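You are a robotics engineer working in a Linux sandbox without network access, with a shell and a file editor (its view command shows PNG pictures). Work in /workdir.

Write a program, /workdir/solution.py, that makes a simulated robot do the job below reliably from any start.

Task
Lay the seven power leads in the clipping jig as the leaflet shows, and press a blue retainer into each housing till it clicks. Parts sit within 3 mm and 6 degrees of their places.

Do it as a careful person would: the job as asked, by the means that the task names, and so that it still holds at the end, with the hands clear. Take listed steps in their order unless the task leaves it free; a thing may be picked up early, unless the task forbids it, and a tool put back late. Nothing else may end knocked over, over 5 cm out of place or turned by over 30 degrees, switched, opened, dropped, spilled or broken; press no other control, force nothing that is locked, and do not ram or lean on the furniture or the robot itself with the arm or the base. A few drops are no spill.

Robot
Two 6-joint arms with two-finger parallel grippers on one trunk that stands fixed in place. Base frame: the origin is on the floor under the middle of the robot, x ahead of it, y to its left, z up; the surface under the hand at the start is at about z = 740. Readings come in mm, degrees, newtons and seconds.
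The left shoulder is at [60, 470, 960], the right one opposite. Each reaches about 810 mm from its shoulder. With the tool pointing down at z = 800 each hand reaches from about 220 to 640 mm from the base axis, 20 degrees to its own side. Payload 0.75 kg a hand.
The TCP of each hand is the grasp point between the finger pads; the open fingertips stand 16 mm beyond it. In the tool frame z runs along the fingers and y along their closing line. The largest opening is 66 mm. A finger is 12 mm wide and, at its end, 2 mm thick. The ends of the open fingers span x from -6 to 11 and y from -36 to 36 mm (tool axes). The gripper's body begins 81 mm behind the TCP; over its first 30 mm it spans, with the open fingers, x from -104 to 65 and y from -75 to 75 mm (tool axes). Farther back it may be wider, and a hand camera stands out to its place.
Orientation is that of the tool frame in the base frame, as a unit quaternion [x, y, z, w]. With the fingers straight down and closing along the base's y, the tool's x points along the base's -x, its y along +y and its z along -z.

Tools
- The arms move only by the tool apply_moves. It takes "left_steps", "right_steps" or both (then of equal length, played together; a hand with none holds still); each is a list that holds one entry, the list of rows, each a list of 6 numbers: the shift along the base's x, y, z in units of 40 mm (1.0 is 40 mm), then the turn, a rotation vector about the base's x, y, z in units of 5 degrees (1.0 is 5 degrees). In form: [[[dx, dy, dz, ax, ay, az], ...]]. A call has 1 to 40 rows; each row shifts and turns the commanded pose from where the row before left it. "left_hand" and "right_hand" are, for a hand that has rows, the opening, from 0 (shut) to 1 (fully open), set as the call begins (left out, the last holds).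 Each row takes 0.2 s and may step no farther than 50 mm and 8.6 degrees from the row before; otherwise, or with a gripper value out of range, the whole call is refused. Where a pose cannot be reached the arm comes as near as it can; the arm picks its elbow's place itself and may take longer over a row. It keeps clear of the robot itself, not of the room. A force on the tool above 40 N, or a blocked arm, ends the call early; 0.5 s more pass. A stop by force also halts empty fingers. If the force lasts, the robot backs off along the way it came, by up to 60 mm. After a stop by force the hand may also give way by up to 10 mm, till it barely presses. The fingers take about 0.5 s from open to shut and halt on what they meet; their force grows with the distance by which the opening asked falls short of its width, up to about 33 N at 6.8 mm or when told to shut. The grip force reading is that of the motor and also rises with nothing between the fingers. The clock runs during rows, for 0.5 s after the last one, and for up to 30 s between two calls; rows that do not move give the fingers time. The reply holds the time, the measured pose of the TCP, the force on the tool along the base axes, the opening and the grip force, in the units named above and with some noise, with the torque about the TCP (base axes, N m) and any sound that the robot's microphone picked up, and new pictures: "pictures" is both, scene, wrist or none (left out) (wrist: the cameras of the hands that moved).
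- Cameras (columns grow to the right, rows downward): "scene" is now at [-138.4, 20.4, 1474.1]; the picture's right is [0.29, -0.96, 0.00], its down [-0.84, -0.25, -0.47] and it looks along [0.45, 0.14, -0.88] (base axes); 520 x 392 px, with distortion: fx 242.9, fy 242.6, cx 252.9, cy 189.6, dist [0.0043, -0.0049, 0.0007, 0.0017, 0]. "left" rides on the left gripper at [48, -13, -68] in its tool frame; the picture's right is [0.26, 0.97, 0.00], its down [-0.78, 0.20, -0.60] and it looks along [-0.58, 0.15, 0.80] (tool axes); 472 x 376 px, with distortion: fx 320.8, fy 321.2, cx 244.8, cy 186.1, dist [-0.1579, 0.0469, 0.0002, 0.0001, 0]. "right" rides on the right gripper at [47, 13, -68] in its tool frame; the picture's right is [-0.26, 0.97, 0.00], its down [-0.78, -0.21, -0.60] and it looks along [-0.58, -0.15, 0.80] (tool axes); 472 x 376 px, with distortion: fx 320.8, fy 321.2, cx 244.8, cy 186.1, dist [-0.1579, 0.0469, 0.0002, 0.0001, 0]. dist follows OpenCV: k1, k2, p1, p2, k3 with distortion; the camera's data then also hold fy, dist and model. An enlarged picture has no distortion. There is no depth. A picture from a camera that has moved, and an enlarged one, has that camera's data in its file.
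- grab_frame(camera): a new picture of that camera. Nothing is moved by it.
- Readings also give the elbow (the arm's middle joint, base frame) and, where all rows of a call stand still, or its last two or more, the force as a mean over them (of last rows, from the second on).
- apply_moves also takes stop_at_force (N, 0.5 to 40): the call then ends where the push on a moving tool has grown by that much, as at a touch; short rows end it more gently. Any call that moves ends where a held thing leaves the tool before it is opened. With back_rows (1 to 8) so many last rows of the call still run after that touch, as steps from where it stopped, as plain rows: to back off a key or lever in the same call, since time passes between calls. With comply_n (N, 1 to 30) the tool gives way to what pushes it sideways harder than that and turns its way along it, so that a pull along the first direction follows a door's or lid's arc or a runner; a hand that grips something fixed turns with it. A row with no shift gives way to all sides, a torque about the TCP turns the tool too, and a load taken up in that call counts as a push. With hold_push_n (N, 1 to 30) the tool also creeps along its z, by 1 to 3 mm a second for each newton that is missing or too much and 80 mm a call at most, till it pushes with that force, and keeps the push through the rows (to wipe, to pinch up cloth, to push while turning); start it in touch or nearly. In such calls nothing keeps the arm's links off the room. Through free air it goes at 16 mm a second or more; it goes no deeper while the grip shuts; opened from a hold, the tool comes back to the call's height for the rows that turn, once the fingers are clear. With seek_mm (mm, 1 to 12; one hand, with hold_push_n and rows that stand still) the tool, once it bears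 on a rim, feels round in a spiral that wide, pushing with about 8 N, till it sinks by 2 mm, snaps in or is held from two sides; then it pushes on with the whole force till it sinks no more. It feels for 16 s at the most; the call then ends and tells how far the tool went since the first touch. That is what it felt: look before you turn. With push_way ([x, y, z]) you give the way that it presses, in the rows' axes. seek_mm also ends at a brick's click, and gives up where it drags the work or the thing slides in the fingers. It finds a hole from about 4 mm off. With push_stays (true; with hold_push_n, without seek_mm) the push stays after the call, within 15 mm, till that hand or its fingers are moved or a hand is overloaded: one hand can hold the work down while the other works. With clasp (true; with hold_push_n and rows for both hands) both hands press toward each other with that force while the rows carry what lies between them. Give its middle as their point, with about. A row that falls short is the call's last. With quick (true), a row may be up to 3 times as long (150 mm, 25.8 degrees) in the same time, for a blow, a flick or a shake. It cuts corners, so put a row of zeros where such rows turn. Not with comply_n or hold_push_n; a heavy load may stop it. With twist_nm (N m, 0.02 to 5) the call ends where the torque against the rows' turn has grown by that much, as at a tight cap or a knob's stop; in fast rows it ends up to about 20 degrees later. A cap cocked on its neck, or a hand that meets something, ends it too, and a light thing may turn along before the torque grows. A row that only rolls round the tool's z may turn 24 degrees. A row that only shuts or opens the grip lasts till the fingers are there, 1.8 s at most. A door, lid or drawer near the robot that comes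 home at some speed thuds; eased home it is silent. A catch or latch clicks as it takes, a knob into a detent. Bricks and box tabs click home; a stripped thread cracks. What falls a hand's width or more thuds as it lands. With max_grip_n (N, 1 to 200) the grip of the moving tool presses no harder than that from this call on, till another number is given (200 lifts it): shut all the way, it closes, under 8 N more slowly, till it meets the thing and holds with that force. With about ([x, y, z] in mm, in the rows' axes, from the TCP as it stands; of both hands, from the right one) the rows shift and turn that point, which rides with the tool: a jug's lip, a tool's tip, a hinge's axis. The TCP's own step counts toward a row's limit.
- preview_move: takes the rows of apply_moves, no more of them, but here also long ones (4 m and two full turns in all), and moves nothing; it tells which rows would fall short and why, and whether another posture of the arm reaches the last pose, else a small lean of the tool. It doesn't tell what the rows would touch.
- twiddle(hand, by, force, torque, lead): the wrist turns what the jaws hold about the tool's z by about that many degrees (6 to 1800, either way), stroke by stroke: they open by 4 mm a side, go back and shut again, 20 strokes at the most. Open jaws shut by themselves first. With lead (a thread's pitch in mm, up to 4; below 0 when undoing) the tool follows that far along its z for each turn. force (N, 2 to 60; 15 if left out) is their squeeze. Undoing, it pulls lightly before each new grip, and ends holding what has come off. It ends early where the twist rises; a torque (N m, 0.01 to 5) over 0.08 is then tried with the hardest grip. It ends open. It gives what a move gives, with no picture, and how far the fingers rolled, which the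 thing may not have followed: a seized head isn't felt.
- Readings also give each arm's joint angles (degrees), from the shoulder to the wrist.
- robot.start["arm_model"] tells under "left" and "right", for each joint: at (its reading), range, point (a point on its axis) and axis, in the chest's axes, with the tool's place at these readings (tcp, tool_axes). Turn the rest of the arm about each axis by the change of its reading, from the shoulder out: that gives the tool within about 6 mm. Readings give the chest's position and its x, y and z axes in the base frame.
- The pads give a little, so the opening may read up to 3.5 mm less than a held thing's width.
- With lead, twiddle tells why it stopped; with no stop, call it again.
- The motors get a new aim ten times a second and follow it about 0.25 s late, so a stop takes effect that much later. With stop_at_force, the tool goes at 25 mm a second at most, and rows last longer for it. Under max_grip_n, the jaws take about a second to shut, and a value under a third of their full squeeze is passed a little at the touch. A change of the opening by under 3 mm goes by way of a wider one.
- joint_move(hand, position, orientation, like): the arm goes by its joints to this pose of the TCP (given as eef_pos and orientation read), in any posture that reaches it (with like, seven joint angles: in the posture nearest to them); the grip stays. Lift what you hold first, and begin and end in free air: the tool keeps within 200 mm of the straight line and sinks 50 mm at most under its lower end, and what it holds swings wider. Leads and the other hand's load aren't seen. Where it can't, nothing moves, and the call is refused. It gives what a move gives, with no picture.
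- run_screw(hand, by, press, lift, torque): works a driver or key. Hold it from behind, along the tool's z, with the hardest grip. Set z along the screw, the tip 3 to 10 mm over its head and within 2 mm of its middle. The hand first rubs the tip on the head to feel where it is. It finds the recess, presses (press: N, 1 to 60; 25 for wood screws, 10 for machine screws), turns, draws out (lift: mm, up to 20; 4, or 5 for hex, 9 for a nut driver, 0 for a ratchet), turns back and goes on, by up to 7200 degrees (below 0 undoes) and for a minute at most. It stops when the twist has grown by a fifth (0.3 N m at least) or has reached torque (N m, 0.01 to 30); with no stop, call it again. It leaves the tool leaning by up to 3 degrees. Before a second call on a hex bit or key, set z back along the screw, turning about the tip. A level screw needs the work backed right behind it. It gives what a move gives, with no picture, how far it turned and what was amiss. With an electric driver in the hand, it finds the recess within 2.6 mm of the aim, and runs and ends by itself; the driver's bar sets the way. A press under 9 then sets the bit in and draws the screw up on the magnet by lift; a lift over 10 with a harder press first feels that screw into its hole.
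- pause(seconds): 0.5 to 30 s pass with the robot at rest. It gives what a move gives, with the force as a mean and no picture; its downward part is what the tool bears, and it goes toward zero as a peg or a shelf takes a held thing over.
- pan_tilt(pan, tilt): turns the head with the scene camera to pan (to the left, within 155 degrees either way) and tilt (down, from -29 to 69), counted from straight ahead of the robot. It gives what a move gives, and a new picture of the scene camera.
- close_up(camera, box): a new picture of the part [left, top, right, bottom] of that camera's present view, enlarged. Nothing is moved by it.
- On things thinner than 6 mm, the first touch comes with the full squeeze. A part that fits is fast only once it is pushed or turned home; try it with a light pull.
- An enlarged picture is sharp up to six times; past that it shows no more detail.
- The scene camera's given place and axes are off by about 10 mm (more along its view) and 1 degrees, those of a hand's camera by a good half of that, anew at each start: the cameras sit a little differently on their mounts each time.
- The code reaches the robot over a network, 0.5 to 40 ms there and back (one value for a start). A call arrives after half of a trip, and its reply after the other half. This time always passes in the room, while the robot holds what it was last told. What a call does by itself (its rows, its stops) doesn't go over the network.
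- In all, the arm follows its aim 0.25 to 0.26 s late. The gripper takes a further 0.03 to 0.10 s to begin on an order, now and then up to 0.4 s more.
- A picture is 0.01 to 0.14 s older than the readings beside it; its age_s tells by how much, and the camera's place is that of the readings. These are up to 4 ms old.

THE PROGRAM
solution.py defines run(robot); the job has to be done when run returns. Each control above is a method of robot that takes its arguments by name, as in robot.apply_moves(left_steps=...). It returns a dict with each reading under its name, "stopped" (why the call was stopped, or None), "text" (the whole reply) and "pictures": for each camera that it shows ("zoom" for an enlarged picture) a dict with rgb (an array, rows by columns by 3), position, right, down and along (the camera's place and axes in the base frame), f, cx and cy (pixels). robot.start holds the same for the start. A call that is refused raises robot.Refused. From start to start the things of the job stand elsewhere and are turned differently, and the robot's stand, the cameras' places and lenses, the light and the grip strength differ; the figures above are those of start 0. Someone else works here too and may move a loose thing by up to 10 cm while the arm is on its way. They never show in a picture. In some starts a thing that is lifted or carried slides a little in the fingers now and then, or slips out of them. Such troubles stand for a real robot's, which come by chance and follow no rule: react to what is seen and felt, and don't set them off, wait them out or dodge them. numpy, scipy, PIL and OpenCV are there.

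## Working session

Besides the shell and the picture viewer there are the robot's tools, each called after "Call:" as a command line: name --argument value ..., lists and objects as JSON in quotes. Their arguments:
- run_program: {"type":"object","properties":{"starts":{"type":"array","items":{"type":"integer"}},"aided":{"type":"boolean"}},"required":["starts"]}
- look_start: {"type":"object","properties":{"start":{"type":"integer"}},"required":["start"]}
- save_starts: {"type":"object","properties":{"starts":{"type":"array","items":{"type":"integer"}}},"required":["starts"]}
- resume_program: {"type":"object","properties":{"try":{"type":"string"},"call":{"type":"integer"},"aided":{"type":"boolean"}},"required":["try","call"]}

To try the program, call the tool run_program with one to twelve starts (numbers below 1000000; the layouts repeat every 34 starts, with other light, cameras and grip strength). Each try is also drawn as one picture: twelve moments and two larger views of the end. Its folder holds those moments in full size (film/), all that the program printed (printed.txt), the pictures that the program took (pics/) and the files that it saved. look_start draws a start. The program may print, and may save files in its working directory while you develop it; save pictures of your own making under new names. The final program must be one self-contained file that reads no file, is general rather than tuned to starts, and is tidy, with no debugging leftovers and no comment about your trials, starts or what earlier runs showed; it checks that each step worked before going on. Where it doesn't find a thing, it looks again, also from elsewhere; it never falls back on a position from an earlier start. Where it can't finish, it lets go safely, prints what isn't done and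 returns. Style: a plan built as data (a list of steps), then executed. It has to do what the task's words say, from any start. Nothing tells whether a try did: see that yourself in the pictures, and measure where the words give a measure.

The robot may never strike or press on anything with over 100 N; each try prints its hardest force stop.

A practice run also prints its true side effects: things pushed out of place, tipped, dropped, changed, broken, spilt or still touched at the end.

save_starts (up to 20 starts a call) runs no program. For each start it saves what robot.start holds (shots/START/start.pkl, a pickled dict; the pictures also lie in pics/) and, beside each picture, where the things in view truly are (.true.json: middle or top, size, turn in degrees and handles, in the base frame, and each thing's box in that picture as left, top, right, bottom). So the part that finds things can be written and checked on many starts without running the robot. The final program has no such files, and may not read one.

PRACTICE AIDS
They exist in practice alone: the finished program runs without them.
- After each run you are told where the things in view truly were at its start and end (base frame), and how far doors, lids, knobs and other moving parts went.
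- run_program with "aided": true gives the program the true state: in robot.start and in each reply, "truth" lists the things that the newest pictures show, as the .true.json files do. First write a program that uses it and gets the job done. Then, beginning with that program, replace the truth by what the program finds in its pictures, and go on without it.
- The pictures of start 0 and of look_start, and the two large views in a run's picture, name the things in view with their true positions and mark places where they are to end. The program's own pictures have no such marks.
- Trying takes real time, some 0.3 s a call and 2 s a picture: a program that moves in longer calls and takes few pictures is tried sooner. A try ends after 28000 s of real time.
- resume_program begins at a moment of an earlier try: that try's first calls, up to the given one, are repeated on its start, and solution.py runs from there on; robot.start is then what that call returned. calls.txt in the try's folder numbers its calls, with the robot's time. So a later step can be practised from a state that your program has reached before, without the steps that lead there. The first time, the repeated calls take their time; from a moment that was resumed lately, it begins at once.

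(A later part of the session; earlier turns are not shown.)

```bash
cd /workdir/dev; cat src/3_finding.py src/5_ways.py
```

```text
# ---------------------------------------------------------------- finding loose things by colour and outline

class Overhead:
    """A picture redrawn on the plate's plane, a cell to the millimetre; rows run along x, columns along y."""

    def __init__(self, picture, x, y):
        self.corner = np.array([x[0], y[0]], float).round()
        self.eye = picture.pose[:3, 3]
        rows, columns = np.mgrid[:int(x[1] - x[0]), :int(y[1] - y[0])]
        points = np.stack([rows + self.corner[0], columns + self.corner[1], 0 * rows], -1)
        points = carry(inverse(picture.pose), points)
        self.rgb = cv2.remap(picture.soft, picture.pixels(points).astype(np.float32), None, cv2.INTER_LINEAR)
        self.seen = picture.shows(points.reshape(-1, 3), picture.screens[:2]).reshape(rows.shape)
        self.level = np.median(self.rgb.min(2)[self.seen]) if self.seen.any() else 255.0
        red, green, blue = self.rgb.transpose(2, 0, 1)
        yellow = green - blue - np.abs(red - green)
        self.wires = cv2.dilate(cv2.morphologyEx(yellow, cv2.MORPH_TOPHAT, disc(9)), disc(3))

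    def cells(self, points):
        """The row and column at which points appear."""
        along = points - self.eye
        return self.eye[:2] - along[..., :2] * self.eye[2] / np.minimum(along[..., 2:], -1) - self.corner

    def point(self, cell, height):
        """The point of the given height that appears in a cell."""
        return self.eye + (np.r_[cell + self.corner, 0] - self.eye) * (1 - height / self.eye[2])

    def white(self):
        level = np.maximum(cv2.medianBlur(self.rgb.min(2).astype(np.uint8), 91), self.level)
        return (self.rgb.min(2) - np.minimum(1.42 * level, (level + 255) / 2)) / (0.15 * level + 3)

    def blue(self):
        red, green, blue = self.rgb.transpose(2, 0, 1)
        over_red, over_green = (blue - red) / (blue + red + 30), (blue - green) / (blue + green + 30)
        return np.minimum(over_red - 0.15, 2 * over_green - 0.13) / 0.05

    def outline_match(self, evidence, kind, pose, slack):
        """How well a kind's outline fits the evidence within the slack, and the pose moved to the best place."""
        whole, top = ([self.cells(carry(pose, part.clip((-np.inf, -np.inf, floor)))) for part in kind.shape.parts]
                      for floor in (0, kind.shaded))
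        low = np.floor(np.vstack(whole).min(0)) - 4
        size = (np.vstack(whole).max(0) + 5 - low).astype(int)
        if size.max() > 200:
            return 0.0, pose
        whole, top = (silhouette([part - low for part in parts], size) for parts in (whole, top))
        template = top + whole - cv2.dilate(whole, disc(7))
        window = cv2.warpAffine(evidence, np.float32([[1, 0, slack - low[1]], [0, 1, slack - low[0]]]),
                                (size[1] + 2 * slack, size[0] + 2 * slack), flags=cv2.INTER_NEAREST)
        scores = cv2.matchTemplate(window, template, cv2.TM_CCORR) / np.abs(template).sum()
        offset = np.array(np.unravel_index(scores.argmax(), scores.shape)) - slack
        middle = carry(pose, kind.shape.middle)
        return scores.max(), frame(place=self.point(self.cells(middle) + offset, middle[2]) - middle) @ pose

    def wire_match(self, pose):
        """How clearly a yellow wire leaves a housing of this pose, from 0 to 1."""
        lengths, bends = np.meshgrid(np.arange(4, 40, 3), np.linspace(-0.2, 0.2, 9))
        points = carry(pose, np.stack([-lengths, 4.5 + bends * lengths, 3 + 0 * lengths], -1))
        cells = self.cells(points)[..., ::-1].astype(np.float32)
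        return (cv2.remap(self.wires, cells, None, cv2.INTER_LINEAR) / (0.3 * self.level + 15)).clip(0, 1).mean(1).max()


def silhouette(parts, size):
    """The share of each cell that the hulls of some sets of points cover."""
    inside = np.zeros(size * 2, np.uint8)
    for part in parts:
        cv2.fillConvexPoly(inside, cv2.convexHull((part[:, ::-1] * 32 + 8).astype(np.int32)), 255, shift=4)
    return cv2.resize(inside, None, fx=0.5, fy=0.5, interpolation=cv2.INTER_AREA).astype(np.float32) / 255


def sightings(overhead, kind):
    """The poses of all the things of a kind that an overhead view shows, the clearest first."""
    evidence = (kind.colour(overhead).clip(-1, 1) * overhead.seen).astype(np.float32)
    solid = cv2.morphologyEx(evidence, cv2.MORPH_OPEN, disc(kind.thinnest)).clip(0)
    blobs = cv2.GaussianBlur(solid, (0, 0), 6) - cv2.GaussianBlur(solid, (0, 0), 20)
    peaks = np.argwhere((blobs == cv2.dilate(blobs, np.ones((25, 25)))) & (blobs > 0.25))

    def rated(pose, slack):
        score, pose = overhead.outline_match(evidence, kind, pose, slack)
        if kind.wired:
            tumbled = max(overhead.wire_match(kind.laid(pose, 0, roll)) for roll in kind.tumbles)
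            score -= 0.5 * (1 - max(overhead.wire_match(pose), 0.7 * tumbled))
        return score, pose

    found = []
    for cell in sorted(peaks, key=lambda cell: -blobs[tuple(cell)])[:30]:
        middle = overhead.point(cell, kind.heights(*(cell + overhead.corner))[-1] + kind.shape.middle[2])
        guesses = [rated(shift(*middle) @ turn("z", yaw) @ shift(*-kind.shape.middle), 10)
                   for yaw in range(-180, 180, 15)]
        _, pose = max(guesses, key=lambda guess: guess[0] + 0.03 * guess[1][0, 0])
        found.append(max((rated(kind.spun(pose, yaw), 3) for yaw in range(-10, 11, 2)), key=lambda guess: guess[0]))
    kept = []
    for score, pose in sorted(found, key=lambda guess: -guess[0]):
        x, y, _ = carry(pose, kind.shape.middle)
        is_jig = kind is CLIP and -30 < x < 20 and abs(y) < 150         # the rails and the bar are blue too
        if score > 0.5 and not is_jig and all(kind.apart(pose, other) > 17 for _, other in kept):
            kept.append((score, pose))
    return kept


@dataclass(eq=False)
class Kind:
    name: str
    shape: Shape
    colour: callable
    thinnest: int           # anything of its colour that is thinner than this is not part of it
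    shaded: float           # up to this height, shade may hide its colour
    clear: float            # the score from which a sighting is beyond doubt
    wired: bool
    tumbles: tuple          # the rolls at which it may come to lie
    width: float            # between the faces that are gripped
    grip_x: float           # where the fingertips' front corners go
    grip_z: float           # how low the fingertips go
    pitches: tuple          # the tool's forward leans that suit it, the best first
    leans: tuple            # the (roll, yaw, shortfall, rise) with which it may be let go at its place
    pivot: np.ndarray       # the point about which it leans
    zoom: float             # of the pictures in which it is measured
    seat: np.ndarray        # its last pose, in the frame of a housing in its nest

    def heights(self, x, y):
        """The heights at which it may lie there, the likeliest last."""
        return (ground(x, y),) if self.wired or ground(x, y) == 0 else (TABLE, REST)

    def place(self, nest):
        return nest_pose(nest) @ self.seat

    def locate(self, picture, expected, doubt, blurs=()):
        """Fits its shape near a pose of the jig's frame. Edges alone may mislead: a retainer also has to be blue."""
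        found = fit(picture, self.shape, inverse(picture.pose) @ expected, doubt, blurs)
        if self is CLIP and not picture.is_blue(carry(found.pose, ((-4, -5, 4), (-4, 5, 4)))):
            found.support = 0.0
        return found

    def spun(self, pose, yaw, roll=0):
        return pose @ shift(*self.shape.middle) @ turn("z", yaw) @ turn("x", roll) @ shift(*-self.shape.middle)

    def laid(self, pose, yaw, roll):
        """Spun, and raised till its lowest corner is as high as before."""
        spun = self.spun(pose, yaw, roll)
        before, after = (carry(at, self.shape.corners)[:, 2].min() for at in (pose, spun))
        return shift(z=before - after) @ spun

    def apart(self, first, second):
        return np.linalg.norm((carry(first, self.shape.middle) - carry(second, self.shape.middle))[:2])


LEAD = Kind("lead", HOUSING, Overhead.white, thinnest=5, shaded=15, clear=0.8, wired=True, tumbles=(90, -90, 180),
            width=22, grip_x=11.3, grip_z=10, pitches=(25, 30, 20, 35, 40, 45, 50, 10),
            leans=tuple((roll, min(roll / 3, 3), 0, 0.18 * roll + 4.5 * (roll >= 12)) for roll in range(0, 28, 3)),
            pivot=np.array([7, 0, 1]), zoom=2, seat=np.eye(4))
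CLIP = Kind("retainer", RETAINER, Overhead.blue, thinnest=1, shaded=0, clear=0.65, wired=False, tumbles=(90,),
            width=20, grip_x=-3.3, grip_z=1.2, pitches=(25, 20, 30, 35, 40, 45, 50, 10, 3, -4, 55),
            leans=((0, 0, 0, 0), (2, 2, 0, 0), (3, 4, 0, 0), (3, 6, 0, 0), (6, 6, 0, 0.2), (8, 6, 0, 0.3),
                   (8, 6, 5, 0.3), (8, 9, 5, 0.3), (8, 12, 5, 0.3)),
            pivot=PRONGS, zoom=3, seat=SEATED)


def stitch(tiles):
    """Joins enlarged pictures that one camera took from one place."""
    focal = tiles[0]["f"]
    boxes = np.array([(np.array([(0, 0), tile["rgb"].shape[1::-1]]) - (tile["cx"], tile["cy"])) * focal / tile["f"]
                      for tile in tiles])
    centre, size = -boxes.min((0, 1)), np.ptp(boxes, axis=(0, 1)).astype(int)
    total = np.zeros((size[1], size[0], 4), np.float32)
    for tile, box in zip(tiles, boxes):
        warp = np.c_[np.eye(2) * focal / tile["f"], box[0] + centre]
        total += cv2.warpAffine(np.dstack([tile["rgb"], np.ones(tile["rgb"].shape[:2])]).astype(np.float32), warp, size)
    return Picture(dict(tiles[0], rgb=total[..., :3] / np.maximum(total[..., 3:], 1e-3), cx=centre[0], cy=centre[1]))


def camera_doubt(pose, shifts, turns):
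    """The covariance of a pose in a camera's frame that comes of the doubt about the camera's own pose."""
    jacobian = slopes(lambda change: difference(pose, motion(change) @ pose), np.zeros(6))
    return jacobian @ spread(*np.broadcast_to(shifts, 3), *np.broadcast_to(turns, 3)) @ jacobian.T


def spans_plate(picture, pose):
    """Whether the dark plate ends where a jig of this pose, in the camera's frame, has its sides."""
    across = np.array([116, 120, 124, 128, 132, 150, 154, 158, 162, 166])
    points = carry(pose, block(range(-160, -40, 10), np.r_[across, -across], (0,)))
    seen = picture.shows(points, picture.screens).reshape(-1, len(across)).all(1)
    if seen.sum() < 3:
        return False
    brightness = picture.colours(picture.pixels(points.reshape(-1, len(across), 3)[seen])).max(2)
    return np.median(np.median(brightness[:, 5:], 1) / (np.median(brightness[:, :5], 1) + 1)) > 1.3


def locate_jig(picture):
    """From a scene picture in the base frame: the jig's pose in that frame and the camera's in the jig's."""
    stated, plate_height = picture.pose, TABLE_IN_BASE - TABLE
    picture.pose = shift(z=-plate_height) @ stated
    overhead = Overhead(picture, (200, 800), (-400, 550))
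    brightness = overhead.rgb.max(2)
    dark = (overhead.seen & (brightness > 5) & (brightness < 0.7 * np.median(brightness[overhead.seen])))
    dark, size = dark.astype(np.float32), np.array([np.ptp(PLATE_Y), np.ptp(PLATE_X)], int)
    fill = 2 * cv2.boxFilter(dark, -1, size, normalize=False) - cv2.boxFilter(dark, -1, size + 40, normalize=False)
    x, y = np.unravel_index(fill.argmax(), fill.shape) + overhead.corner
    guess = shift(x - np.mean(PLATE_X), y, plate_height)
    prior, own = inverse(stated) @ guess, spread(25, 25, 1, 0.05, 0.05, 2)
    found = fit(picture, JIG, prior, spread(6, 6, 0, 0, 0, 2) + camera_doubt(prior, 8, 0.4), blurs=(15, 9, 5, 2))
    found = fit(picture, JIG, found.pose, own + camera_doubt(prior, 15, 1), reaches=(3, 2, 2))
    if found.support < 0.5:
        raise Setback("the jig is not to be seen")
    change = own @ np.linalg.solve(own + camera_doubt(prior, 10, 0.8), difference(prior, found.pose))
    return guess @ motion(change), inverse(found.pose)


# ---------------------------------------------------------------- choosing a hand and a grip

RELAY_COST = 20                     # of putting a thing down on the way and taking it anew
VIEW_GAP = 45                       # the hand looks at a thing from this far before it


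@dataclass(eq=False)
class Thing:
    kind: Kind
    pose: np.ndarray
    doubts: int = 0                 # how much speaks against its being one
    roll: int = 0                   # by how much it has tumbled; its pose is the one that it would have upright

    def would_drag(self, other):
        """Whether its wires cross another lead, nearer to that one's housing than to its own."""
        spine = block(range(-120, 31, 5), (0,), (0,))
        gaps = np.linalg.norm(carry(self.pose, spine)[:, None] - carry(other.pose, spine), axis=2)
        own, others = np.unravel_index(gaps.argmin(), gaps.shape)
        return self.kind.wired and gaps.min() < 15 and own < others


@dataclass
class Way:
    """How a hand takes a thing to a place."""
    cost: float
    hand: Hand
    start: np.ndarray               # the thing's pose as it lies
    grasp: np.ndarray               # the tool's pose in the thing's frame
    skew: np.ndarray                # the turn that the closing fingers give the thing, to gain reach
    end: np.ndarray                 # the thing's pose when it is let go
    relay: bool = False

    def resembles(self, other):
        change = difference(self.start @ self.grasp, other.start @ other.grasp)
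        return self.hand is other.hand and np.abs(change).max() < 8


def grasp_pose(kind, pitch):
    half_x, half_z = TIP_HALF_WIDTH * np.cos(np.radians(pitch)), TIP_HALF_WIDTH * np.sin(np.radians(pitch))
    x = kind.grip_x - half_x - max(0, 20 - pitch) / 12        # upright fingers overhang their tips
    return shift(x, 0, kind.grip_z + half_z) @ turn("y", -pitch) @ DOWN @ shift(z=-TIP)


def grasps(kind):
    return [(rank + 6 * (pitch > 50), grasp_pose(kind, pitch)) for rank, pitch in enumerate(kind.pitches)]


def skews(kind):
    """The costs of the turns that the closing fingers may give a thing, and those turns."""
    pivot = shift(kind.grip_x - TIP_HALF_WIDTH, 0, kind.grip_z)
    return [(2 * abs(yaw) + 5 * abs(roll), pivot @ turn("z", yaw) @ turn("x", roll) @ inverse(pivot))
            for roll in ((0, -9, 9, -18, 18) if kind is LEAD else (0,)) for yaw in (0, -8, 8, -16, 16)]


def leaning(kind, place):
    """The costs and poses at which a part may be let go for a place. Leaning toward an arm gives that arm reach."""
    return [(2.5 * roll + 2 * yaw + 2 * shortfall, place @ shift(*kind.pivot + (-shortfall, 0, rise))
             @ turn("z", side * yaw) @ turn("x", side * roll) @ shift(*-kind.pivot))
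            for (roll, yaw, shortfall, rise), side in product(kind.leans, (-1, 1))]


def easiest(hand, choices, grasp):
    """Of some (cost, pose) choices, the one that is easiest for a hand with this grasp."""
    best = (np.inf, choices[0][1])
    for cost, pose in choices:
        if cost < best[0]:
            best = min(best, (cost + hand.strain(pose @ grasp), pose), key=lambda choice: choice[0])
    return best


def best_way(hands, kind, start, ends, failed=(), relay=False):
    """The easiest way to take a thing from its start to one of the (cost, pose) ends, shunning the failed ways."""
    starts, ways = [(cost, start @ skew) for cost, skew in skews(kind)], []
    for hand, (cost, grasp) in product(hands, grasps(kind)):
        (first, turned), (last, end) = easiest(hand, starts, grasp), easiest(hand, ends, grasp)
        cost += max(first, hand.strain(standoff(hand, turned @ grasp, VIEW_GAP))) + last
        way = Way(cost, hand, start, grasp, inverse(start) @ turned, end, relay)
        way.cost += np.inf if hand.winds_up(turned @ grasp, end @ grasp) else 6 * sum(map(way.resembles, failed))
        ways.append(way)
    return min(ways, key=lambda way: way.cost)


def standoff(hand, pose, gap):
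    """A pose that is drawn back from a grasp: along the fingers, or upward where there is no room behind them."""
    cramped = hand.strain(pose @ shift(z=-20)) > hand.strain(shift(z=20) @ pose) + 3
    return shift(z=0.8 * gap) @ pose if cramped else pose @ shift(z=-gap)


def viewpoint(hand, point, height, yaw, pitch):
    """A tool pose within reach, near the given yaw and pitch, from which the camera looks at a point."""
    for lean in leans_toward(hand, point, yaw, pitch):
        eye = carry(lean, hand.eye[:3, 3])
        sight = lean[:3, :3] @ (-0.4, 0, 0.92)
        pose = shift(*point + sight * (height - carry(lean, (0, 0, TIP))[2] + eye[2]) / sight[2] - eye) @ lean
        if hand.stretch(pose) < 580:
            break
    return pose


def leans_toward(hand, point, yaw, pitch):
    """Tool orientations, from the given one to the one that reaches farthest toward a point."""
    toward = np.array(point) - carry(hand.base, shoulder(hand.side))
    bearing = np.degrees(np.arctan2(toward[1], toward[0]))
    return [turn("z", yaw + share * (bearing - yaw)) @ turn("y", -pitch - share * (50 - pitch)) @ DOWN
            for share in np.linspace(0, 1, 21)]
```

```bash
cd /workdir/dev; cat src/4_arm.py
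```

```text
# ---------------------------------------------------------------- the arms

SIDES = {"left": 1, "right": -1}
UPPER_ARM, FOREARM, WRIST_TO_TCP = np.array([60.0, 0, 300]), 300.0, 199.75
JOINT_AXES = (2, 1, 1, 0, 1, 0)
JOINT_RANGES = np.array([(-170, -99, 2, -155, -95, -155), (170, 70, 172, 155, 115, 155)])
STIFFNESS = np.array([1250, 5500, 5000, 1200, 2300, 200])       # N mm for each degree that a joint is off its aim
FULL_STRETCH = 604.0                # from shoulder to wrist
STRAIGHT_WRIST = np.array([0, 0, 0, 0, 60, 0])
CRUISE = 80                         # the fingertips' height for swings
FLANGE = frame(np.array([[0, 0, 1], [0, 1, 0], [-1, 0, 0]]), (WRIST_TO_TCP, 0, 0))
DOWN = turn("y", 180)
DECK = np.array([176, 846])         # the front and the top of the robot's own deck, in the base frame
GRIPPER_BACK = np.array([(65, y, -86) for y in (-20, 20)] + [(31, y, -56) for y in (-50, 50)]
                        + [(33, 0, z) for z in range(-70, -230, -15)])


def shoulder(side):
    return np.array([60, 470 * SIDES[side], 960])


def reading_signs(side):
    return np.array([-1, 1, 1, -1, 1, -1]) if side == "left" else np.ones(6)


def links(side, angles):
    """The poses of the six links and of the tool in the base frame."""
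    steps = (shift(*shoulder(side)) @ turn("z", angles[0]), turn("y", angles[1]),
             shift(*UPPER_ARM) @ turn("y", angles[2] - 90), shift(FOREARM) @ turn("x", angles[3]),
             turn("y", angles[4]), turn("x", angles[5]), FLANGE)
    poses = [steps[0]]
    for step in steps[1:]:
        poses.append(poses[-1] @ step)
    return poses


def joint_angles(side, pose, near):
    """The joint angles, with the wrist in the posture nearest to `near`, that come closest to a tool pose."""
    wrist = pose @ inverse(FLANGE)
    x, y, z = wrist[:3, 3] - shoulder(side)
    upper, knee = np.linalg.norm(UPPER_ARM), np.arctan2(UPPER_ARM[0], UPPER_ARM[2])
    span = np.clip(np.linalg.norm((x, y, z)), 100, FULL_STRETCH)
    lift = np.arctan2(np.hypot(x, y), z) - np.arccos((upper ** 2 + span ** 2 - FOREARM ** 2) / (2 * upper * span))
    bend = np.pi - np.arccos((upper ** 2 + FOREARM ** 2 - span ** 2) / (2 * upper * FOREARM))
    arm = np.degrees([np.arctan2(y, x), lift - knee, bend + knee])
    rest = inverse(turn("z", arm[0]) @ turn("y", arm[1] + arm[2] - 90)) @ wrist
    hand = np.degrees([np.arctan2(rest[1, 0], -rest[2, 0]), np.arccos(rest[0, 0].clip(-1, 1)),
                       np.arctan2(rest[0, 1], rest[0, 2])])
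    changes = [(option - near[3:] + 180) % 360 - 180 for option in (hand, hand * (1, -1, 1) + (180, 0, 180))]
    return np.r_[arm, near[3:] + min(changes, key=np.linalg.norm)]


def torques(side, angles, force, point):
    """The joint torques that a force causes at a point given in the tool's frame."""
    poses = links(side, angles)
    return np.array([np.cross(carry(poses[-1], point) - pose[:3, 3], force) @ pose[:3, axis]
                     for pose, axis in zip(poses, JOINT_AXES)])


def levers(side, angles):
    """The lever that the hand's weight has on each joint."""
    return torques(side, angles, (0, 0, -1), (0, 0, 100 - WRIST_TO_TCP))


def slackness(side, angles):
    """How far each joint sags from its aim, and how far friction holds it back."""
    lever = levers(side, angles) / 100
    return (lever * (0, 0.245, 0.125, 0.7, 0.5, 0),
            lever * (0, 0.12, 0.06, 0, 0, 0) + (0.14, 0.26, 0.26, 0.1, 0.17, 0.15))


def stated_pose(side, reply):
    return frame(Rotation.from_quat(reply[side + "_orientation"]).as_matrix(), reply[side + "_eef_pos"])


def read_angles(side, reply):
    """The joint angles, refined by the tool's pose and the elbow's place, which are read more finely."""
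    told, tool = np.delete(reply[side + "_joint angles"], 2) * reading_signs(side), stated_pose(side, reply)

    def misfit(angles):
        poses = links(side, angles)
        return np.r_[difference(tool, poses[-1]) / (0.08, 0.08, 0.08, 0.05, 0.05, 0.05), (angles - told) / 0.04,
                     (poses[2][:3, 3] - reply[side + "_elbow"]) / 0.08]

    return told - np.linalg.lstsq(slopes(misfit, told), misfit(told), rcond=None)[0]


def between(start, end, share):
    """Interpolates two tool poses, with the fingertips on a straight line."""
    start, end = start @ shift(z=TIP), end @ shift(z=TIP)
    return start @ motion(difference(start, end) * share) @ shift(z=-TIP)


class Hand:
    """One arm. It learns, from what its camera sees, how its true pose departs from its readings."""

    # the jig's pose, the joints' zeros, the give of four joints under the hand's weight, the tool's seat
    FIRST_DOUBT = spread(14, 14, 2, 0.1, 0.1, 0.8, 1, 1, 1, 2.5, 2.5, 2.5, 0.4, 0.4, 1, 1, 3, 3, 3, 0.7, 0.7, 0.7)
    DRIFT = spread(0, 0, 0, 0, 0, 0, 0.03, 0.03, 0.04, 0.1, 0.1, 0.1, 0, 0, 0, 0, 0.15, 0.15, 0.15, 0, 0, 0)

    def __init__(self, robot, side):
        self.robot, self.side = robot, side
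        self.errors, self.doubt = np.zeros(22), self.FIRST_DOUBT
        self.base = np.eye(4)       # the base frame in the jig's frame, as the scene camera saw it
        self.snapped = False        # whether the last sound of a retainer was that of snapping in
        self.note(robot.start)
        self.lens, self.last_seen = Picture(robot.start["pictures"][side]), self.angles
        self.aim = stated_pose(side, self.reply)        # the commanded pose, in the base frame
        self.bias = np.zeros(3)     # by how much the arm has lately been missing the poses that it was sent to
        self.eye = inverse(self.aim) @ self.lens.pose
        self.parked = False
        self.load = None            # the kind of the thing that is held
        self.grip = None            # its pose in the tool's frame

    def note(self, reply):
        self.reply, self.angles = reply, read_angles(self.side, reply)
        self.opening = reply[self.side + "_gripper_width"]
        self.listen(reply)

    def listen(self, reply):
        heard = str(reply.get("heard", ""))
        if "snap" in heard or "pop" in heard:
            self.snapped = heard.rfind("snap") > heard.rfind("pop")

    # ---- true poses

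    def forget(self):
        self.errors, self.doubt = np.zeros(22), self.FIRST_DOUBT

    def offsets(self, angles, errors):
        loads = (levers(self.side, angles)[1:5] - (450, 330, 0, 40)) / (200, 200, 60, 60)
        return errors[6:12] + np.r_[0, errors[12:16] * loads, 0]

    def pose_at(self, angles, errors):
        tool = links(self.side, angles + self.offsets(angles, errors))[-1]
        return motion(errors[:6]) @ self.base @ tool @ motion(errors[16:])

    @property
    def pose(self):
        return self.pose_at(self.angles, self.errors)

    @property
    def holding(self):
        return self.load is not None and self.load.width - 5 < self.opening < self.load.width + 3

    def nominal(self, pose):
        return inverse(motion(self.errors[:6]) @ self.base) @ pose @ inverse(motion(self.errors[16:]))

    def angles_for(self, pose, near):
        offsets = self.offsets(near, self.errors)
        bent = joint_angles(self.side, self.nominal(pose), near + offsets)
        return bent - self.offsets(bent - offsets, self.errors)

    def stretch(self, pose):
        return np.linalg.norm(carry(self.nominal(pose), (0, 0, -WRIST_TO_TCP)) - shoulder(self.side))

    def strain(self, pose):
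        """How awkward a tool pose is: far out, with the wrist in line or bent hard, near the deck, or impossible."""
        stretch, nominal = self.stretch(pose), self.nominal(pose)
        if stretch > FULL_STRETCH - 1:
            return np.inf
        angles = joint_angles(self.side, nominal, STRAIGHT_WRIST) - self.errors[6:12]
        lift, bend, spin = angles[1], abs(angles[4]), abs(angles[5])
        room = min((carry(tool, GRIPPER_BACK)[:, ::2] - DECK).max(1).min()
                   for tool in (nominal, links(self.side, angles)[-1]))
        if room < -4 or lift > JOINT_RANGES[1, 1]:
            return np.inf
        excesses = np.array([stretch - 580, 230 - stretch, lift - 64, 22 - bend, bend - 100, spin - 135, 6 - room])
        return np.square(excesses.clip(0)) @ (0.025, 0.1, 1, 0.03, 0.2, 0.2, 0.5)

    def winds_up(self, start, end):
        """Whether the short way round between two tool poses leads across the last joint's stop."""
        first, last = (joint_angles(self.side, self.nominal(pose), STRAIGHT_WRIST) for pose in (start, end))
        return abs(heading(inverse(start @ DOWN) @ end @ DOWN)) > 30 and abs(first[5] - last[5]) > 170

    # ---- moving

    def trace(self, start, poses, pace):
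        """Joint angles, one set for each row, along straight lines through the poses."""
        path, here = [start], self.pose_at(start, self.errors)
        for there in poses:
            change = difference(here @ shift(z=TIP), there @ shift(z=TIP))
            rows = np.ceil(max(np.linalg.norm(change[:3]) / pace, np.linalg.norm(change[3:]) / 4, 1))
            for share in np.arange(1, rows + 1) / rows:
                angles = self.angles_for(between(here, there, share), path[-1])
                count = int(np.abs(angles - path[-1]).max() // 8) + 1
                path += list(np.linspace(path[-1], angles, count + 1)[1:])
            here = there
        return path[1:]

    def aimed_angles(self):
        return joint_angles(self.side, shift(*self.bias) @ self.aim, self.angles)

    def aim_for(self, angles):
        return shift(*-self.bias) @ links(self.side, angles)[-1]

    def move(self, *poses, pace=20, **options):
        """Goes through the poses, aiming past each joint's sag and friction, and eases into the last."""
        path = self.trace(self.angles, poses, pace)
        before = path[-2] if len(path) > 1 else self.angles
        if distance(links(self.side, before)[-1], links(self.side, path[-1])[-1]) > 4:
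            path[-1:] = [before + share * (path[-1] - before) for share in (0.55, 0.85, 0.96, 1)]
        at, aims = self.angles, []
        sag, friction = slackness(self.side, at)
        ways = ((self.aimed_angles() + sag - at) / friction).clip(-1, 1)
        for angles in path:
            goes = np.abs(angles - at) > 0.04
            ways, at = np.where(goes, np.sign(angles - at), ways), np.where(goes, angles, at)
            sag, friction = slackness(self.side, at)
            aims.append(self.aim_for(at - sag + ways * friction))
        self.send(aims, **options)
        return path[-1]

    def send(self, aims, **options):
        """Commands poses of the base frame, in rows that are short enough."""
        rows = []
        for start, end in zip([self.aim] + aims, aims):
            rotation = Rotation.from_matrix(end[:3, :3] @ start[:3, :3].T)
            row = np.r_[(end - start)[:3, 3] / 40, rotation.as_rotvec(degrees=True) / 5]
            count = int(max(np.linalg.norm(row[:3]), np.linalg.norm(row[3:]) / 1.6)) + 1
            rows += [(row / count).round(6).tolist()] * count
        self.aim, self.parked = aims[-1], False
        for first in range(0, len(rows), 40):
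            self.note(self.robot.apply_moves(**{self.side + "_steps": [rows[first:first + 40]]}, **options))
            self.heed_stop()

    def heed_stop(self):
        reason = self.reply["stopped"] or next((key for key in self.reply if "out of reach" in key), None)
        if reason:
            self.bias = np.zeros(3)
            self.aim = self.aim_for(self.angles - slackness(self.side, self.angles)[0])
            raise Setback(f"the {self.side} hand was stopped: {reason}")

    def glide(self, *poses, pace=20, **options):
        """A move through free air, by which the arm's bias is learnt."""
        wanted = links(self.side, self.move(*poses, pace=pace, **options))[-1]
        miss = carry(links(self.side, self.angles)[-1] - wanted, (0, 0, TIP))
        if np.abs(miss).max() > 8:
            raise Setback(f"something is in the {self.side} hand's way")
        self.bias = (self.bias + 0.55 * miss.clip(-3, 3)).clip(-4, 4)

    def settle(self, pose, tolerance, tries=4):
        """Corrects till the fingertips are within the tolerance, given along the jig's axes."""
        def miss():
            return np.abs(carry(self.pose - pose, (0, 0, TIP)))

        for _ in range(tries):
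            if (miss() > tolerance).any():
                self.glide(pose, pace=4)
        if (miss() > np.array(tolerance) + 3).any():
            raise Setback(f"the {self.side} hand does not get to its place")

    def nudge(self, step):
        """Shifts the aim, along the jig's axes. It is precise while no joint turns back."""
        self.send([shift(*self.base[:3, :3].T @ step) @ self.aim])

    def lean(self, slack, force):
        """Pushes with a force, given in the jig's axes: each joint's aim departs from `slack` as far as that takes."""
        start = self.aimed_angles()
        end = slack + torques(self.side, self.angles, self.base[:3, :3].T @ force, (0, 0, TIP)) / STIFFNESS
        count = int(np.abs(end - start).max() // 0.5) + 1
        self.send([self.aim_for(angles) for angles in np.linspace(start, end, count + 1)[1:]])

    def relax(self):
        """Aims at the middle of each joint's friction, so that the hand neither presses nor creeps."""
        self.send([self.aim_for(self.angles - slackness(self.side, self.angles)[0])])

    def swing(self, angles):
        """Goes by the joints; both ends have to be well above the table."""
        pose = links(self.side, angles)[-1]
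        order = dict(hand=self.side, position=pose[:3, 3].tolist(),
                     orientation=Rotation.from_matrix(pose[:3, :3]).as_quat().tolist(),
                     like=np.insert(angles * reading_signs(self.side), 2, 0).tolist())
        for _ in range(4):
            with suppress(self.robot.Refused):
                self.note(self.robot.joint_move(**order))
                break
        else:
            raise Setback(f"the {self.side} arm finds no way")
        self.aim, self.bias, self.parked = pose, np.zeros(3), False
        self.heed_stop()

    def swing_to(self, *poses):
        """Swings to above the first pose, in a posture from which the joints can follow all the others."""
        height = carry(poses[0], (0, 0, TIP))[2]
        backward = poses[-2::-1] + (shift(z=max(0, CRUISE - height)) @ poses[0],)
        paths = [np.array(self.trace(self.angles_for(poses[-1], np.array([0, 0, 0, roll, bend, spin])), backward, 30))
                 for roll, bend, spin in ((0, 60, 0), (0, -60, 0), (180, 60, 180), (-180, 60, -180))]
        excess = [np.abs(path - path.clip(*JOINT_RANGES))[:, 3:].max() for path in paths]
        self.rise()
        self.swing(paths[np.argmin(excess)][-1])

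    def rise(self):
        height = carry(self.pose, (0, 0, TIP))[2]
        if height < CRUISE - 10:
            self.move(shift(z=CRUISE - height) @ self.pose, pace=25)

    def park(self):
        if not self.parked:
            self.rise()
            self.swing(joint_angles(self.side, shift(330, 480 * SIDES[self.side], 930) @ DOWN, STRAIGHT_WRIST))
            self.parked = True

    def opened(self, opening):
        """The option of a move that sets the fingers."""
        return {self.side + "_hand": min(opening / FULL_OPENING, 1)}

    def fingers(self, opening, rows=2):
        parked = self.parked
        self.send([self.aim] * rows, **self.opened(opening))
        self.parked = parked

    # ---- seeing

    def look(self, others=(), at=None, zoom=1):
        """A picture from the hand's camera, enlarged round a point if one is given.

        `others` are the (shape, pose) of the things that are known to be in view.
        """
        if at is None:
            reply = self.robot.grab_frame(camera=self.side)
        else:
            middle, size = self.lens.pixels(carry(inverse(self.pose @ self.eye), at)), self.lens.size / zoom
            corner = (middle - size / 2).clip(0, self.lens.size - size)
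            reply = self.robot.close_up(camera=self.side, box=np.r_[corner, corner + size].astype(int).tolist())
        self.listen(reply)
        picture = Picture(reply["pictures"][self.side if at is None else "zoom"])
        picture.pose, picture.grain = self.pose @ self.eye, (1 + zoom) / 2
        own = [(FINGERS[side], shift(y=side * self.opening / 2)) for side in (-1, 1)]
        own += [(self.load.shape, self.grip)] if self.load else []
        picture.screens = ([(shape, inverse(self.eye) @ pose) for shape, pose in own]
                           + [(shape, inverse(picture.pose) @ pose) for shape, pose in others])
        self.doubt = self.doubt + self.DRIFT * (0.2 + np.abs(self.angles - self.last_seen).sum() / 30)
        self.last_seen = self.angles
        return picture

    def observe(self, picture, shape, pose, own_doubt, least, blurs=(), first=False):
        """Fits a shape expected at a pose and, if the picture bears it out, learns from it and returns the fit.

        At a `first` look at the jig, one nest may be taken for the next; the plate's sides then decide.
        """
        def seen(errors):
            return inverse(self.pose_at(self.angles, errors) @ self.eye) @ pose

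        prior = seen(self.errors)
        jacobian = slopes(lambda errors: difference(prior, seen(errors)), self.errors)
        doubt = jacobian @ self.doubt @ jacobian.T + own_doubt
        found = fit(picture, shape, prior, doubt, blurs)
        if first:
            fits = [found] + [fit(picture, shape, prior, doubt, blurs, start=found.pose @ shift(y=y))
                              for y in (-NEST_PITCH, NEST_PITCH)]
            found = max(fits, key=lambda candidate: candidate.support + spans_plate(picture, candidate.pose))
        if not found.holds(least) or first and not spans_plate(picture, found.pose):
            return None
        gain = self.doubt @ jacobian.T @ np.linalg.inv(doubt)
        change = gain @ found.change
        self.errors = self.errors + change
        self.doubt = self.doubt - gain @ (doubt - found.doubt) @ gain.T + spread(*0.08 * change)
        picture.pose = self.pose @ self.eye
        return found

    def find_fingers(self):
        """Measures where the camera sits by the outline of the open fingers; tells how well that went."""
        picture, outline = self.look(), Outline(self.opening)
        picture.screens = []
        prior = inverse(self.eye)
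        found = fit(picture, outline, prior, camera_doubt(prior, (6, 6, 12), (0.5, 0.5, 1.2)), blurs=(15, 9, 5, 2))
        if found.support > 0.8:
            self.eye = inverse(found.pose)
        return found.support > 0.8


class Outline:
    """The outline of both fingers, which nothing hides."""

    def __init__(self, opening):
        self.edges = np.vstack([FINGERS[side].edges + (0, side * opening / 2, 0) for side in (-1, 1)])

    @staticmethod
    def hides(points, _eye):
        return np.zeros(len(points), bool)
```

```bash
cd /workdir/dev; sed -n 1,280p src/6_job.py
```

```text
# ---------------------------------------------------------------- the job

EMPTY, LAID, STARTED, CLIPPED = range(4)        # a nest's states; started: its retainer is in, but has not clicked
CARRY_HEIGHT = 28                   # of a carried thing's underside
LANE = -85                          # things are carried to their nests along this x, over the flat plate
FIXED = spread(0.05, 0.05, 0.05, 0.02, 0.02, 0.02)
IN_A_NEST = spread(0.5, 0.4, 0.1, 0.2, 0.2, 1)
NEAR_A_NEST = spread(1.5, 1, 1.5, 4, 4, 2)
IN_THE_FINGERS = spread(2.5, 0.4, 2.5, 1.5, 8, 1.5)
ANYHOW = spread(3.5, 3.5, 1.5, 7, 7, 9)
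LYING_FLAT = spread(1.5, 1.5, 1.5, 0.5, 0.5, 2)
ROUGHLY = spread(4, 4, 8, 2, 2, 1.5)
CALIBRATION_VIEWS = (               # height, y, yaw, pitch, how far the view is trusted, the blurs of the search
    (190, 40, 0, 10, ROUGHLY, (15, 9, 5, 2)), (125, 35, 5, 20, FIXED, (15, 9, 5, 2)),
    (90, 30, 20, 35, FIXED, (9, 5, 2)), (100, 110, -15, 20, FIXED, (9, 5, 2)), (80, 80, 0, 30, FIXED, (5, 2)))
SEARCH_TURNS = ([(0, 0), (0, 18), (0, -18), (180, 0)]         # yaw and roll
                + [(sign * yaw, 0) for yaw in (90, 30, 60, 120, 150) for sign in (1, -1)])
LOOKOUTS = ((-90, 0), (-220, 0), (-200, 220), (-30, 270), (-200, -220), (-30, -270), (100, 250), (100, -250))


def at_height(pose, height):
    return shift(z=height - pose[2, 3]) @ pose


def levelled(pose):
    return shift(*pose[:3, 3]) @ turn("z", heading(pose))


def along_sight(picture, pose, deviation):
    """The covariance of a pose that is in doubt along the camera's line of sight."""
    sight = np.r_[carry(inverse(pose), picture.pose[:3, 3]), 0, 0, 0]
    return np.outer(sight, sight) * deviation ** 2 / (sight @ sight)


def retainer_gap(picture, seat):
    """How far a retainer is from home, told by where its blue begins; `seat` is in the camera's frame."""
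    if not picture.is_blue(carry(seat, ((-4, -6, 8), (-4, 6, 8)))):
        return np.inf
    gaps = np.arange(16, -6, -0.25)
    tints = picture.tints(carry(seat, block(HEEL[0] - gaps, (-7, 0, 7), (0,))).reshape(-1, 3, 3))
    return gaps[2 + (tints[4:] - tints[:-4]).argmax()]


def shows_bar(picture, nest):
    """Whether the blue stop bar is in view through a nest: by their edges alone, its rails may pass for a housing."""
    points = carry(inverse(picture.pose), block((0,), nest * NEST_PITCH + np.array([-5, 0, 5]), (7,)))
    return picture.tints(points[None])[0] > 0.13


class Job:
    def __init__(self, robot):
        self.robot = robot
        self.hands = [Hand(robot, side) for side in SIDES]
        self.gazes = cycle(((3, 50), (-8, 54), (14, 46)))        # pans and tilts of the head
        self.asides = {side: cycle((0, -45, 25)) for side in SIDES}     # shifts of the views for calibration
        self.scene_pose = None
        self.states = dict.fromkeys(NESTS, EMPTY)
        self.loose = None           # the things that lie about; None while a survey is due
        self.taken = []             # the things as they lay when they were picked up
        self.misses = []            # where a thing was expected and not found
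        self.way = None             # the way that was begun last
        self.failed = []            # the ways that led to a setback
        self.checked = set()        # the nests that have been looked at since anything was last handled

    def furniture(self):
        """The shapes and poses of the parts in the jig."""
        return ([(HOUSING, nest_pose(nest)) for nest in NESTS if self.states[nest] >= LAID]
                + [(RETAINER, nest_pose(nest) @ SEATED) for nest in NESTS if self.states[nest] >= STARTED])

    def make_way(self, hand):
        for other in self.hands:
            if other is not hand:
                other.park()

    def nearer_hand(self, point):
        return min(self.hands, key=lambda hand: np.linalg.norm(carry(hand.base, shoulder(hand.side)) - point))

    # ---- finding things

    def survey(self):
        """Finds the jig and the loose things with the head's camera."""
        self.make_way(None)
        if self.scene_pose is None:
            pan, down = next(self.gazes)
            self.robot.pan_tilt(pan=pan, tilt=down)
        wide = Picture(self.robot.grab_frame(camera="scene")["pictures"]["scene"])
        middle = np.rint(wide.pixels(carry(inverse(wide.pose), (450, 70, TABLE_IN_BASE)))).astype(int).tolist()
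        corners = product(range(middle[0] - 165, middle[0] + 150, 108), (middle[1] - 81, middle[1]))
        picture = stitch([self.robot.close_up(camera="scene", box=[u, v, u + 112, v + 84])["pictures"]["zoom"]
                          for u, v in corners])
        if self.scene_pose is None:
            jig, self.scene_pose = locate_jig(picture)
            for hand in self.hands:
                hand.base = inverse(jig)
        picture.pose, self.loose = self.scene_pose, []
        self.take_stock(Overhead(picture, (-380, 270), (-450, 450)))

    def scan(self, kind):
        """Looks for a thing that the head's camera does not show, with the hands' cameras."""
        for x, y in LOOKOUTS:
            if not self.stock(kind):
                hand = self.nearer_hand((x, y, 0))
                self.make_way(hand)
                hand.swing_to(viewpoint(hand, (x, y, 0), 170, 0, 0))
                hand.fingers(FULL_OPENING)
                self.take_stock(Overhead(hand.look(), (x - 140, x + 140), (y - 180, y + 180)))

    def take_stock(self, overhead):
        for kind in (LEAD, CLIP):
            known = [pose for shape, pose in self.furniture() if shape is kind.shape]
            known += [thing.pose for thing in self.stock(kind)]
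            for score, pose in sightings(overhead, kind):
                misses = sum(miss.kind is kind and kind.apart(pose, miss.pose) < 12 for miss in self.misses)
                if (misses < 3 or score >= kind.clear) and all(kind.apart(pose, other) > 17 for other in known):
                    self.loose.append(Thing(kind, pose, misses + 2 * (score < kind.clear)))

    def stock(self, kind):
        if self.loose is None:
            self.survey()
        return [thing for thing in self.loose if thing.kind is kind]

    def strays(self, kind, nest):
        """The loose things that lie at or on their place in a nest."""
        return [thing for thing in self.stock(kind) if kind.apart(thing.pose, kind.place(nest)) < 26]

    def calibrate(self, side):
        """Learns where a hand and its camera truly are, from the fingers and from views of the jig."""
        hand, sign, aside = self.hands[list(SIDES).index(side)], SIDES[side], next(self.asides[side])
        self.make_way(None)
        hand.forget()
        if aside:
            hand.swing_to(viewpoint(hand, (-100, sign * (280 + aside), 0), 190, 0, 0))
        hand.fingers(FULL_OPENING)
        if not hand.find_fingers():
            raise Setback(f"the {side} hand's camera does not show its fingers")
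        for height, y, yaw, pitch, doubt, blurs in CALIBRATION_VIEWS:
            hand.swing_to(viewpoint(hand, (-30, sign * (y + aside), 0), height, yaw * sign, pitch))
            hand.fingers(FULL_OPENING, rows=1)
            found = hand.observe(hand.look(), JIG, np.eye(4), doubt, 0.66, blurs, first=doubt is ROUGHLY)
            if not found or found.surprise > 14:
                raise Setback(f"the {side} hand's camera does not show the jig where it should be")

    def spot(self, hand, thing):
        """Finds a thing that lies near its expected place with the hand's camera, turned however it may be."""
        kind, picture = thing.kind, hand.look(self.furniture())
        x, y, _ = carry(thing.pose, kind.shape.middle)
        guesses = [pose for _, pose in sightings(Overhead(picture, (x - 70, x + 70), (y - 70, y + 70)), kind)
                   if kind.apart(pose, thing.pose) < 25] + [thing.pose]
        fits = []
        for yaw, roll in SEARCH_TURNS + list(product((0, 25, -25, 180), kind.tumbles)):
            for pose in (kind.laid(guess, yaw, roll) for guess in guesses):
                fits.append(kind.locate(picture, pose, ANYHOW + along_sight(picture, pose, 6), (9, 5, 2)))
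            best = max(fits, key=lambda found: found.merit)
            if best.merit > 0.7:
                break
        self.measure(hand, thing, picture.pose @ best.pose)

    def measure(self, hand, thing, expected):
        """Sets a thing's pose by an enlarged picture; it is taken to lie flat unless the picture speaks against it."""
        kind = thing.kind
        picture = hand.look(self.furniture(), carry(expected, kind.shape.middle), kind.zoom)
        depth = along_sight(picture, expected, 3)
        found = kind.locate(picture, expected, ANYHOW / 4 + depth, (5, 2))
        flat = kind.locate(picture, levelled(picture.pose @ found.pose), LYING_FLAT + depth)
        if flat.support > found.support - 0.06:
            found = flat
        if not found.holds(0.73):
            self.misses.append(thing)
            raise Setback(f"the {kind.name} is not where it was seen")
        pose = picture.pose @ found.pose
        thing.roll = 90 * round(np.degrees(np.arctan2(pose[2, 1], pose[2, 2])) / 90)
        thing.pose = kind.laid(pose, 0, -thing.roll)

    # ---- choosing what to fetch, and how

    def choose(self, kind, nest):
        """The thing to fetch for a nest, such that the others that still need one are well served too."""
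        self.scan(kind)
        things = self.strays(kind, nest) or self.stock(kind)
        if not things:
            raise Setback(f"no loose {kind.name} is to be seen")
        things, costs = [thing for thing in things if thing.doubts == min(other.doubts for other in things)], []
        for n in [nest] + [n for n in NESTS if n != nest and self.states[n] <= self.states[nest]]:
            ends = leaning(kind, kind.place(n))
            limit = best_way(self.hands, kind, ends[0][1] @ shift(-60), ends).cost + RELAY_COST
            costs.append([min(best_way(self.hands, kind, thing.pose, ends).cost, limit, 500)
                          + (distance(thing.pose, nest_pose(n)) / 120) ** 2 - 1000 * (n == nest)
                          - 100 * (thing in self.strays(kind, n)) for thing in things])
        costs[0] = [cost + 200 * any(map(thing.would_drag, things)) for cost, thing in zip(costs[0], things)]
        return things[linear_sum_assignment(costs)[1][0]]

    def free_spots(self, thing):
        """Poses at which a thing may be put down for a while."""
        kind, others = thing.kind, [other for other in self.loose if other is not thing]
        vacated = [at_height(levelled(gone.pose), TABLE) for gone in self.taken
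                   if gone.kind is LEAD and ground(*gone.pose[:2, 3]) == TABLE]
        if kind is LEAD:
            spots = vacated + [shift(LANE, y) for y in range(-120, 121, 10)
                               if all(abs(y - n * NEST_PITCH) > 35 for n in NESTS if self.states[n] >= LAID)]
        else:
            spots = [shift(*pose[:3, 3]) @ turn("z", yaw) for pose in vacated for yaw in range(-60, 61, 30)]
        return [spot for spot in spots if all(kind.apart(spot, other.pose) > 50 for other in others)]

    def plan_way(self, thing, ends):
        """The easiest way to one of the ends, or the first leg of a relay where that is easier."""
        kind = thing.kind
        way = best_way(self.hands, kind, thing.pose, ends, self.failed)
        if way.cost > RELAY_COST:
            stops = []
            for spot in self.free_spots(thing):
                onward = best_way(self.hands, kind, spot, ends).cost + RELAY_COST + abs(heading(spot)) / 20
                poses = leaning(LEAD, spot) if kind is LEAD else [(0, spot)]
                stops += [(onward + cost, pose) for cost, pose in poses]
            if stops:
                stops.sort(key=lambda stop: stop[0])
                leg = best_way(self.hands, kind, thing.pose, stops, self.failed, relay=True)
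                way = leg if leg.cost < way.cost else way
        if way.cost == np.inf:
            self.misses.append(thing)
            raise Setback(f"no hand can take that {kind.name} to its place")
        return way

    # ---- handling things

    def fetch(self, kind, nest):
        """Brings a thing to the lane before a nest; tells the way by which it is to go on."""
        thing, self.checked = self.choose(kind, nest), set()
        for _ in range(6):
            way = self.way = self.plan_way(thing, leaning(kind, kind.place(nest)))
            if self.approach(thing, way):
                if thing.roll:
                    self.topple(thing, way)
                    raise Setback(f"the {kind.name} had to be turned over")
                self.pick(thing, way)
                way.hand.glide(*(pose @ inverse(way.hand.grip) for pose in self.route(thing.pose, way)))
                if not way.relay:
                    return way
                self.put_down(way.hand, way.end)
                thing = Thing(kind, at_height(levelled(way.end), ground(*way.end[:2, 3])))
                self.loose.append(thing)
        raise Setback(f"no {kind.name} could be brought to the jig")

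    @staticmethod
    def route(start, way):
        """The poses through which a thing is carried."""
        start, end = at_height(start, CARRY_HEIGHT), at_height(way.end, CARRY_HEIGHT)
        return [start, shift(min(0, LANE - start[0, 3])) @ start, end if way.relay else shift(LANE - end[0, 3]) @ end]

    def approach(self, thing, way):
        """Brings the open hand before a thing and looks at it; tells whether the way still suits it."""
        hand, expected = way.hand, thing.pose @ way.skew
        self.make_way(hand)
        view = standoff(hand, expected @ way.grasp, VIEW_GAP)
        hand.swing_to(view, *(pose @ way.grasp for pose in self.route(expected, way) + [way.end]))
        hand.glide(view, **hand.opened(53))
        self.spot(hand, thing)
        return (hand.strain(thing.pose @ way.skew @ way.grasp) < hand.strain(expected @ way.grasp) + 10
                and np.linalg.norm(difference(expected, thing.pose @ way.skew)[3:]) < 25)

    @staticmethod
    def topple(thing, way):
        """Pushes a tumbled thing over by its upper edge, with the inside of one finger."""
        hand, kind, side = way.hand, thing.kind, -np.sign(thing.roll)
        _, edge, top = (carry(kind.laid(np.eye(4), 0, thing.roll), kind.shape.corners) * (1, side, 1)).max(0)

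        def tool(push, z):
            return levelled(thing.pose) @ shift(0, side * (edge - 20 - push), top + z - kind.grip_z) @ way.grasp

        hand.glide(tool(-4, 10), pace=10, **hand.opened(40))
        hand.glide(tool(-4, -4), pace=4)
        hand.move(tool(20, -4), tool(20, 25), pace=3)

    def pick(self, thing, way):
        hand, kind = way.hand, thing.kind

        def grasp():
            pose = thing.pose @ way.skew @ way.grasp
            tips = carry(pose, block((-TIP_HALF_WIDTH, TIP_HALF_WIDTH), (-16, 16), (TIP,)))
```

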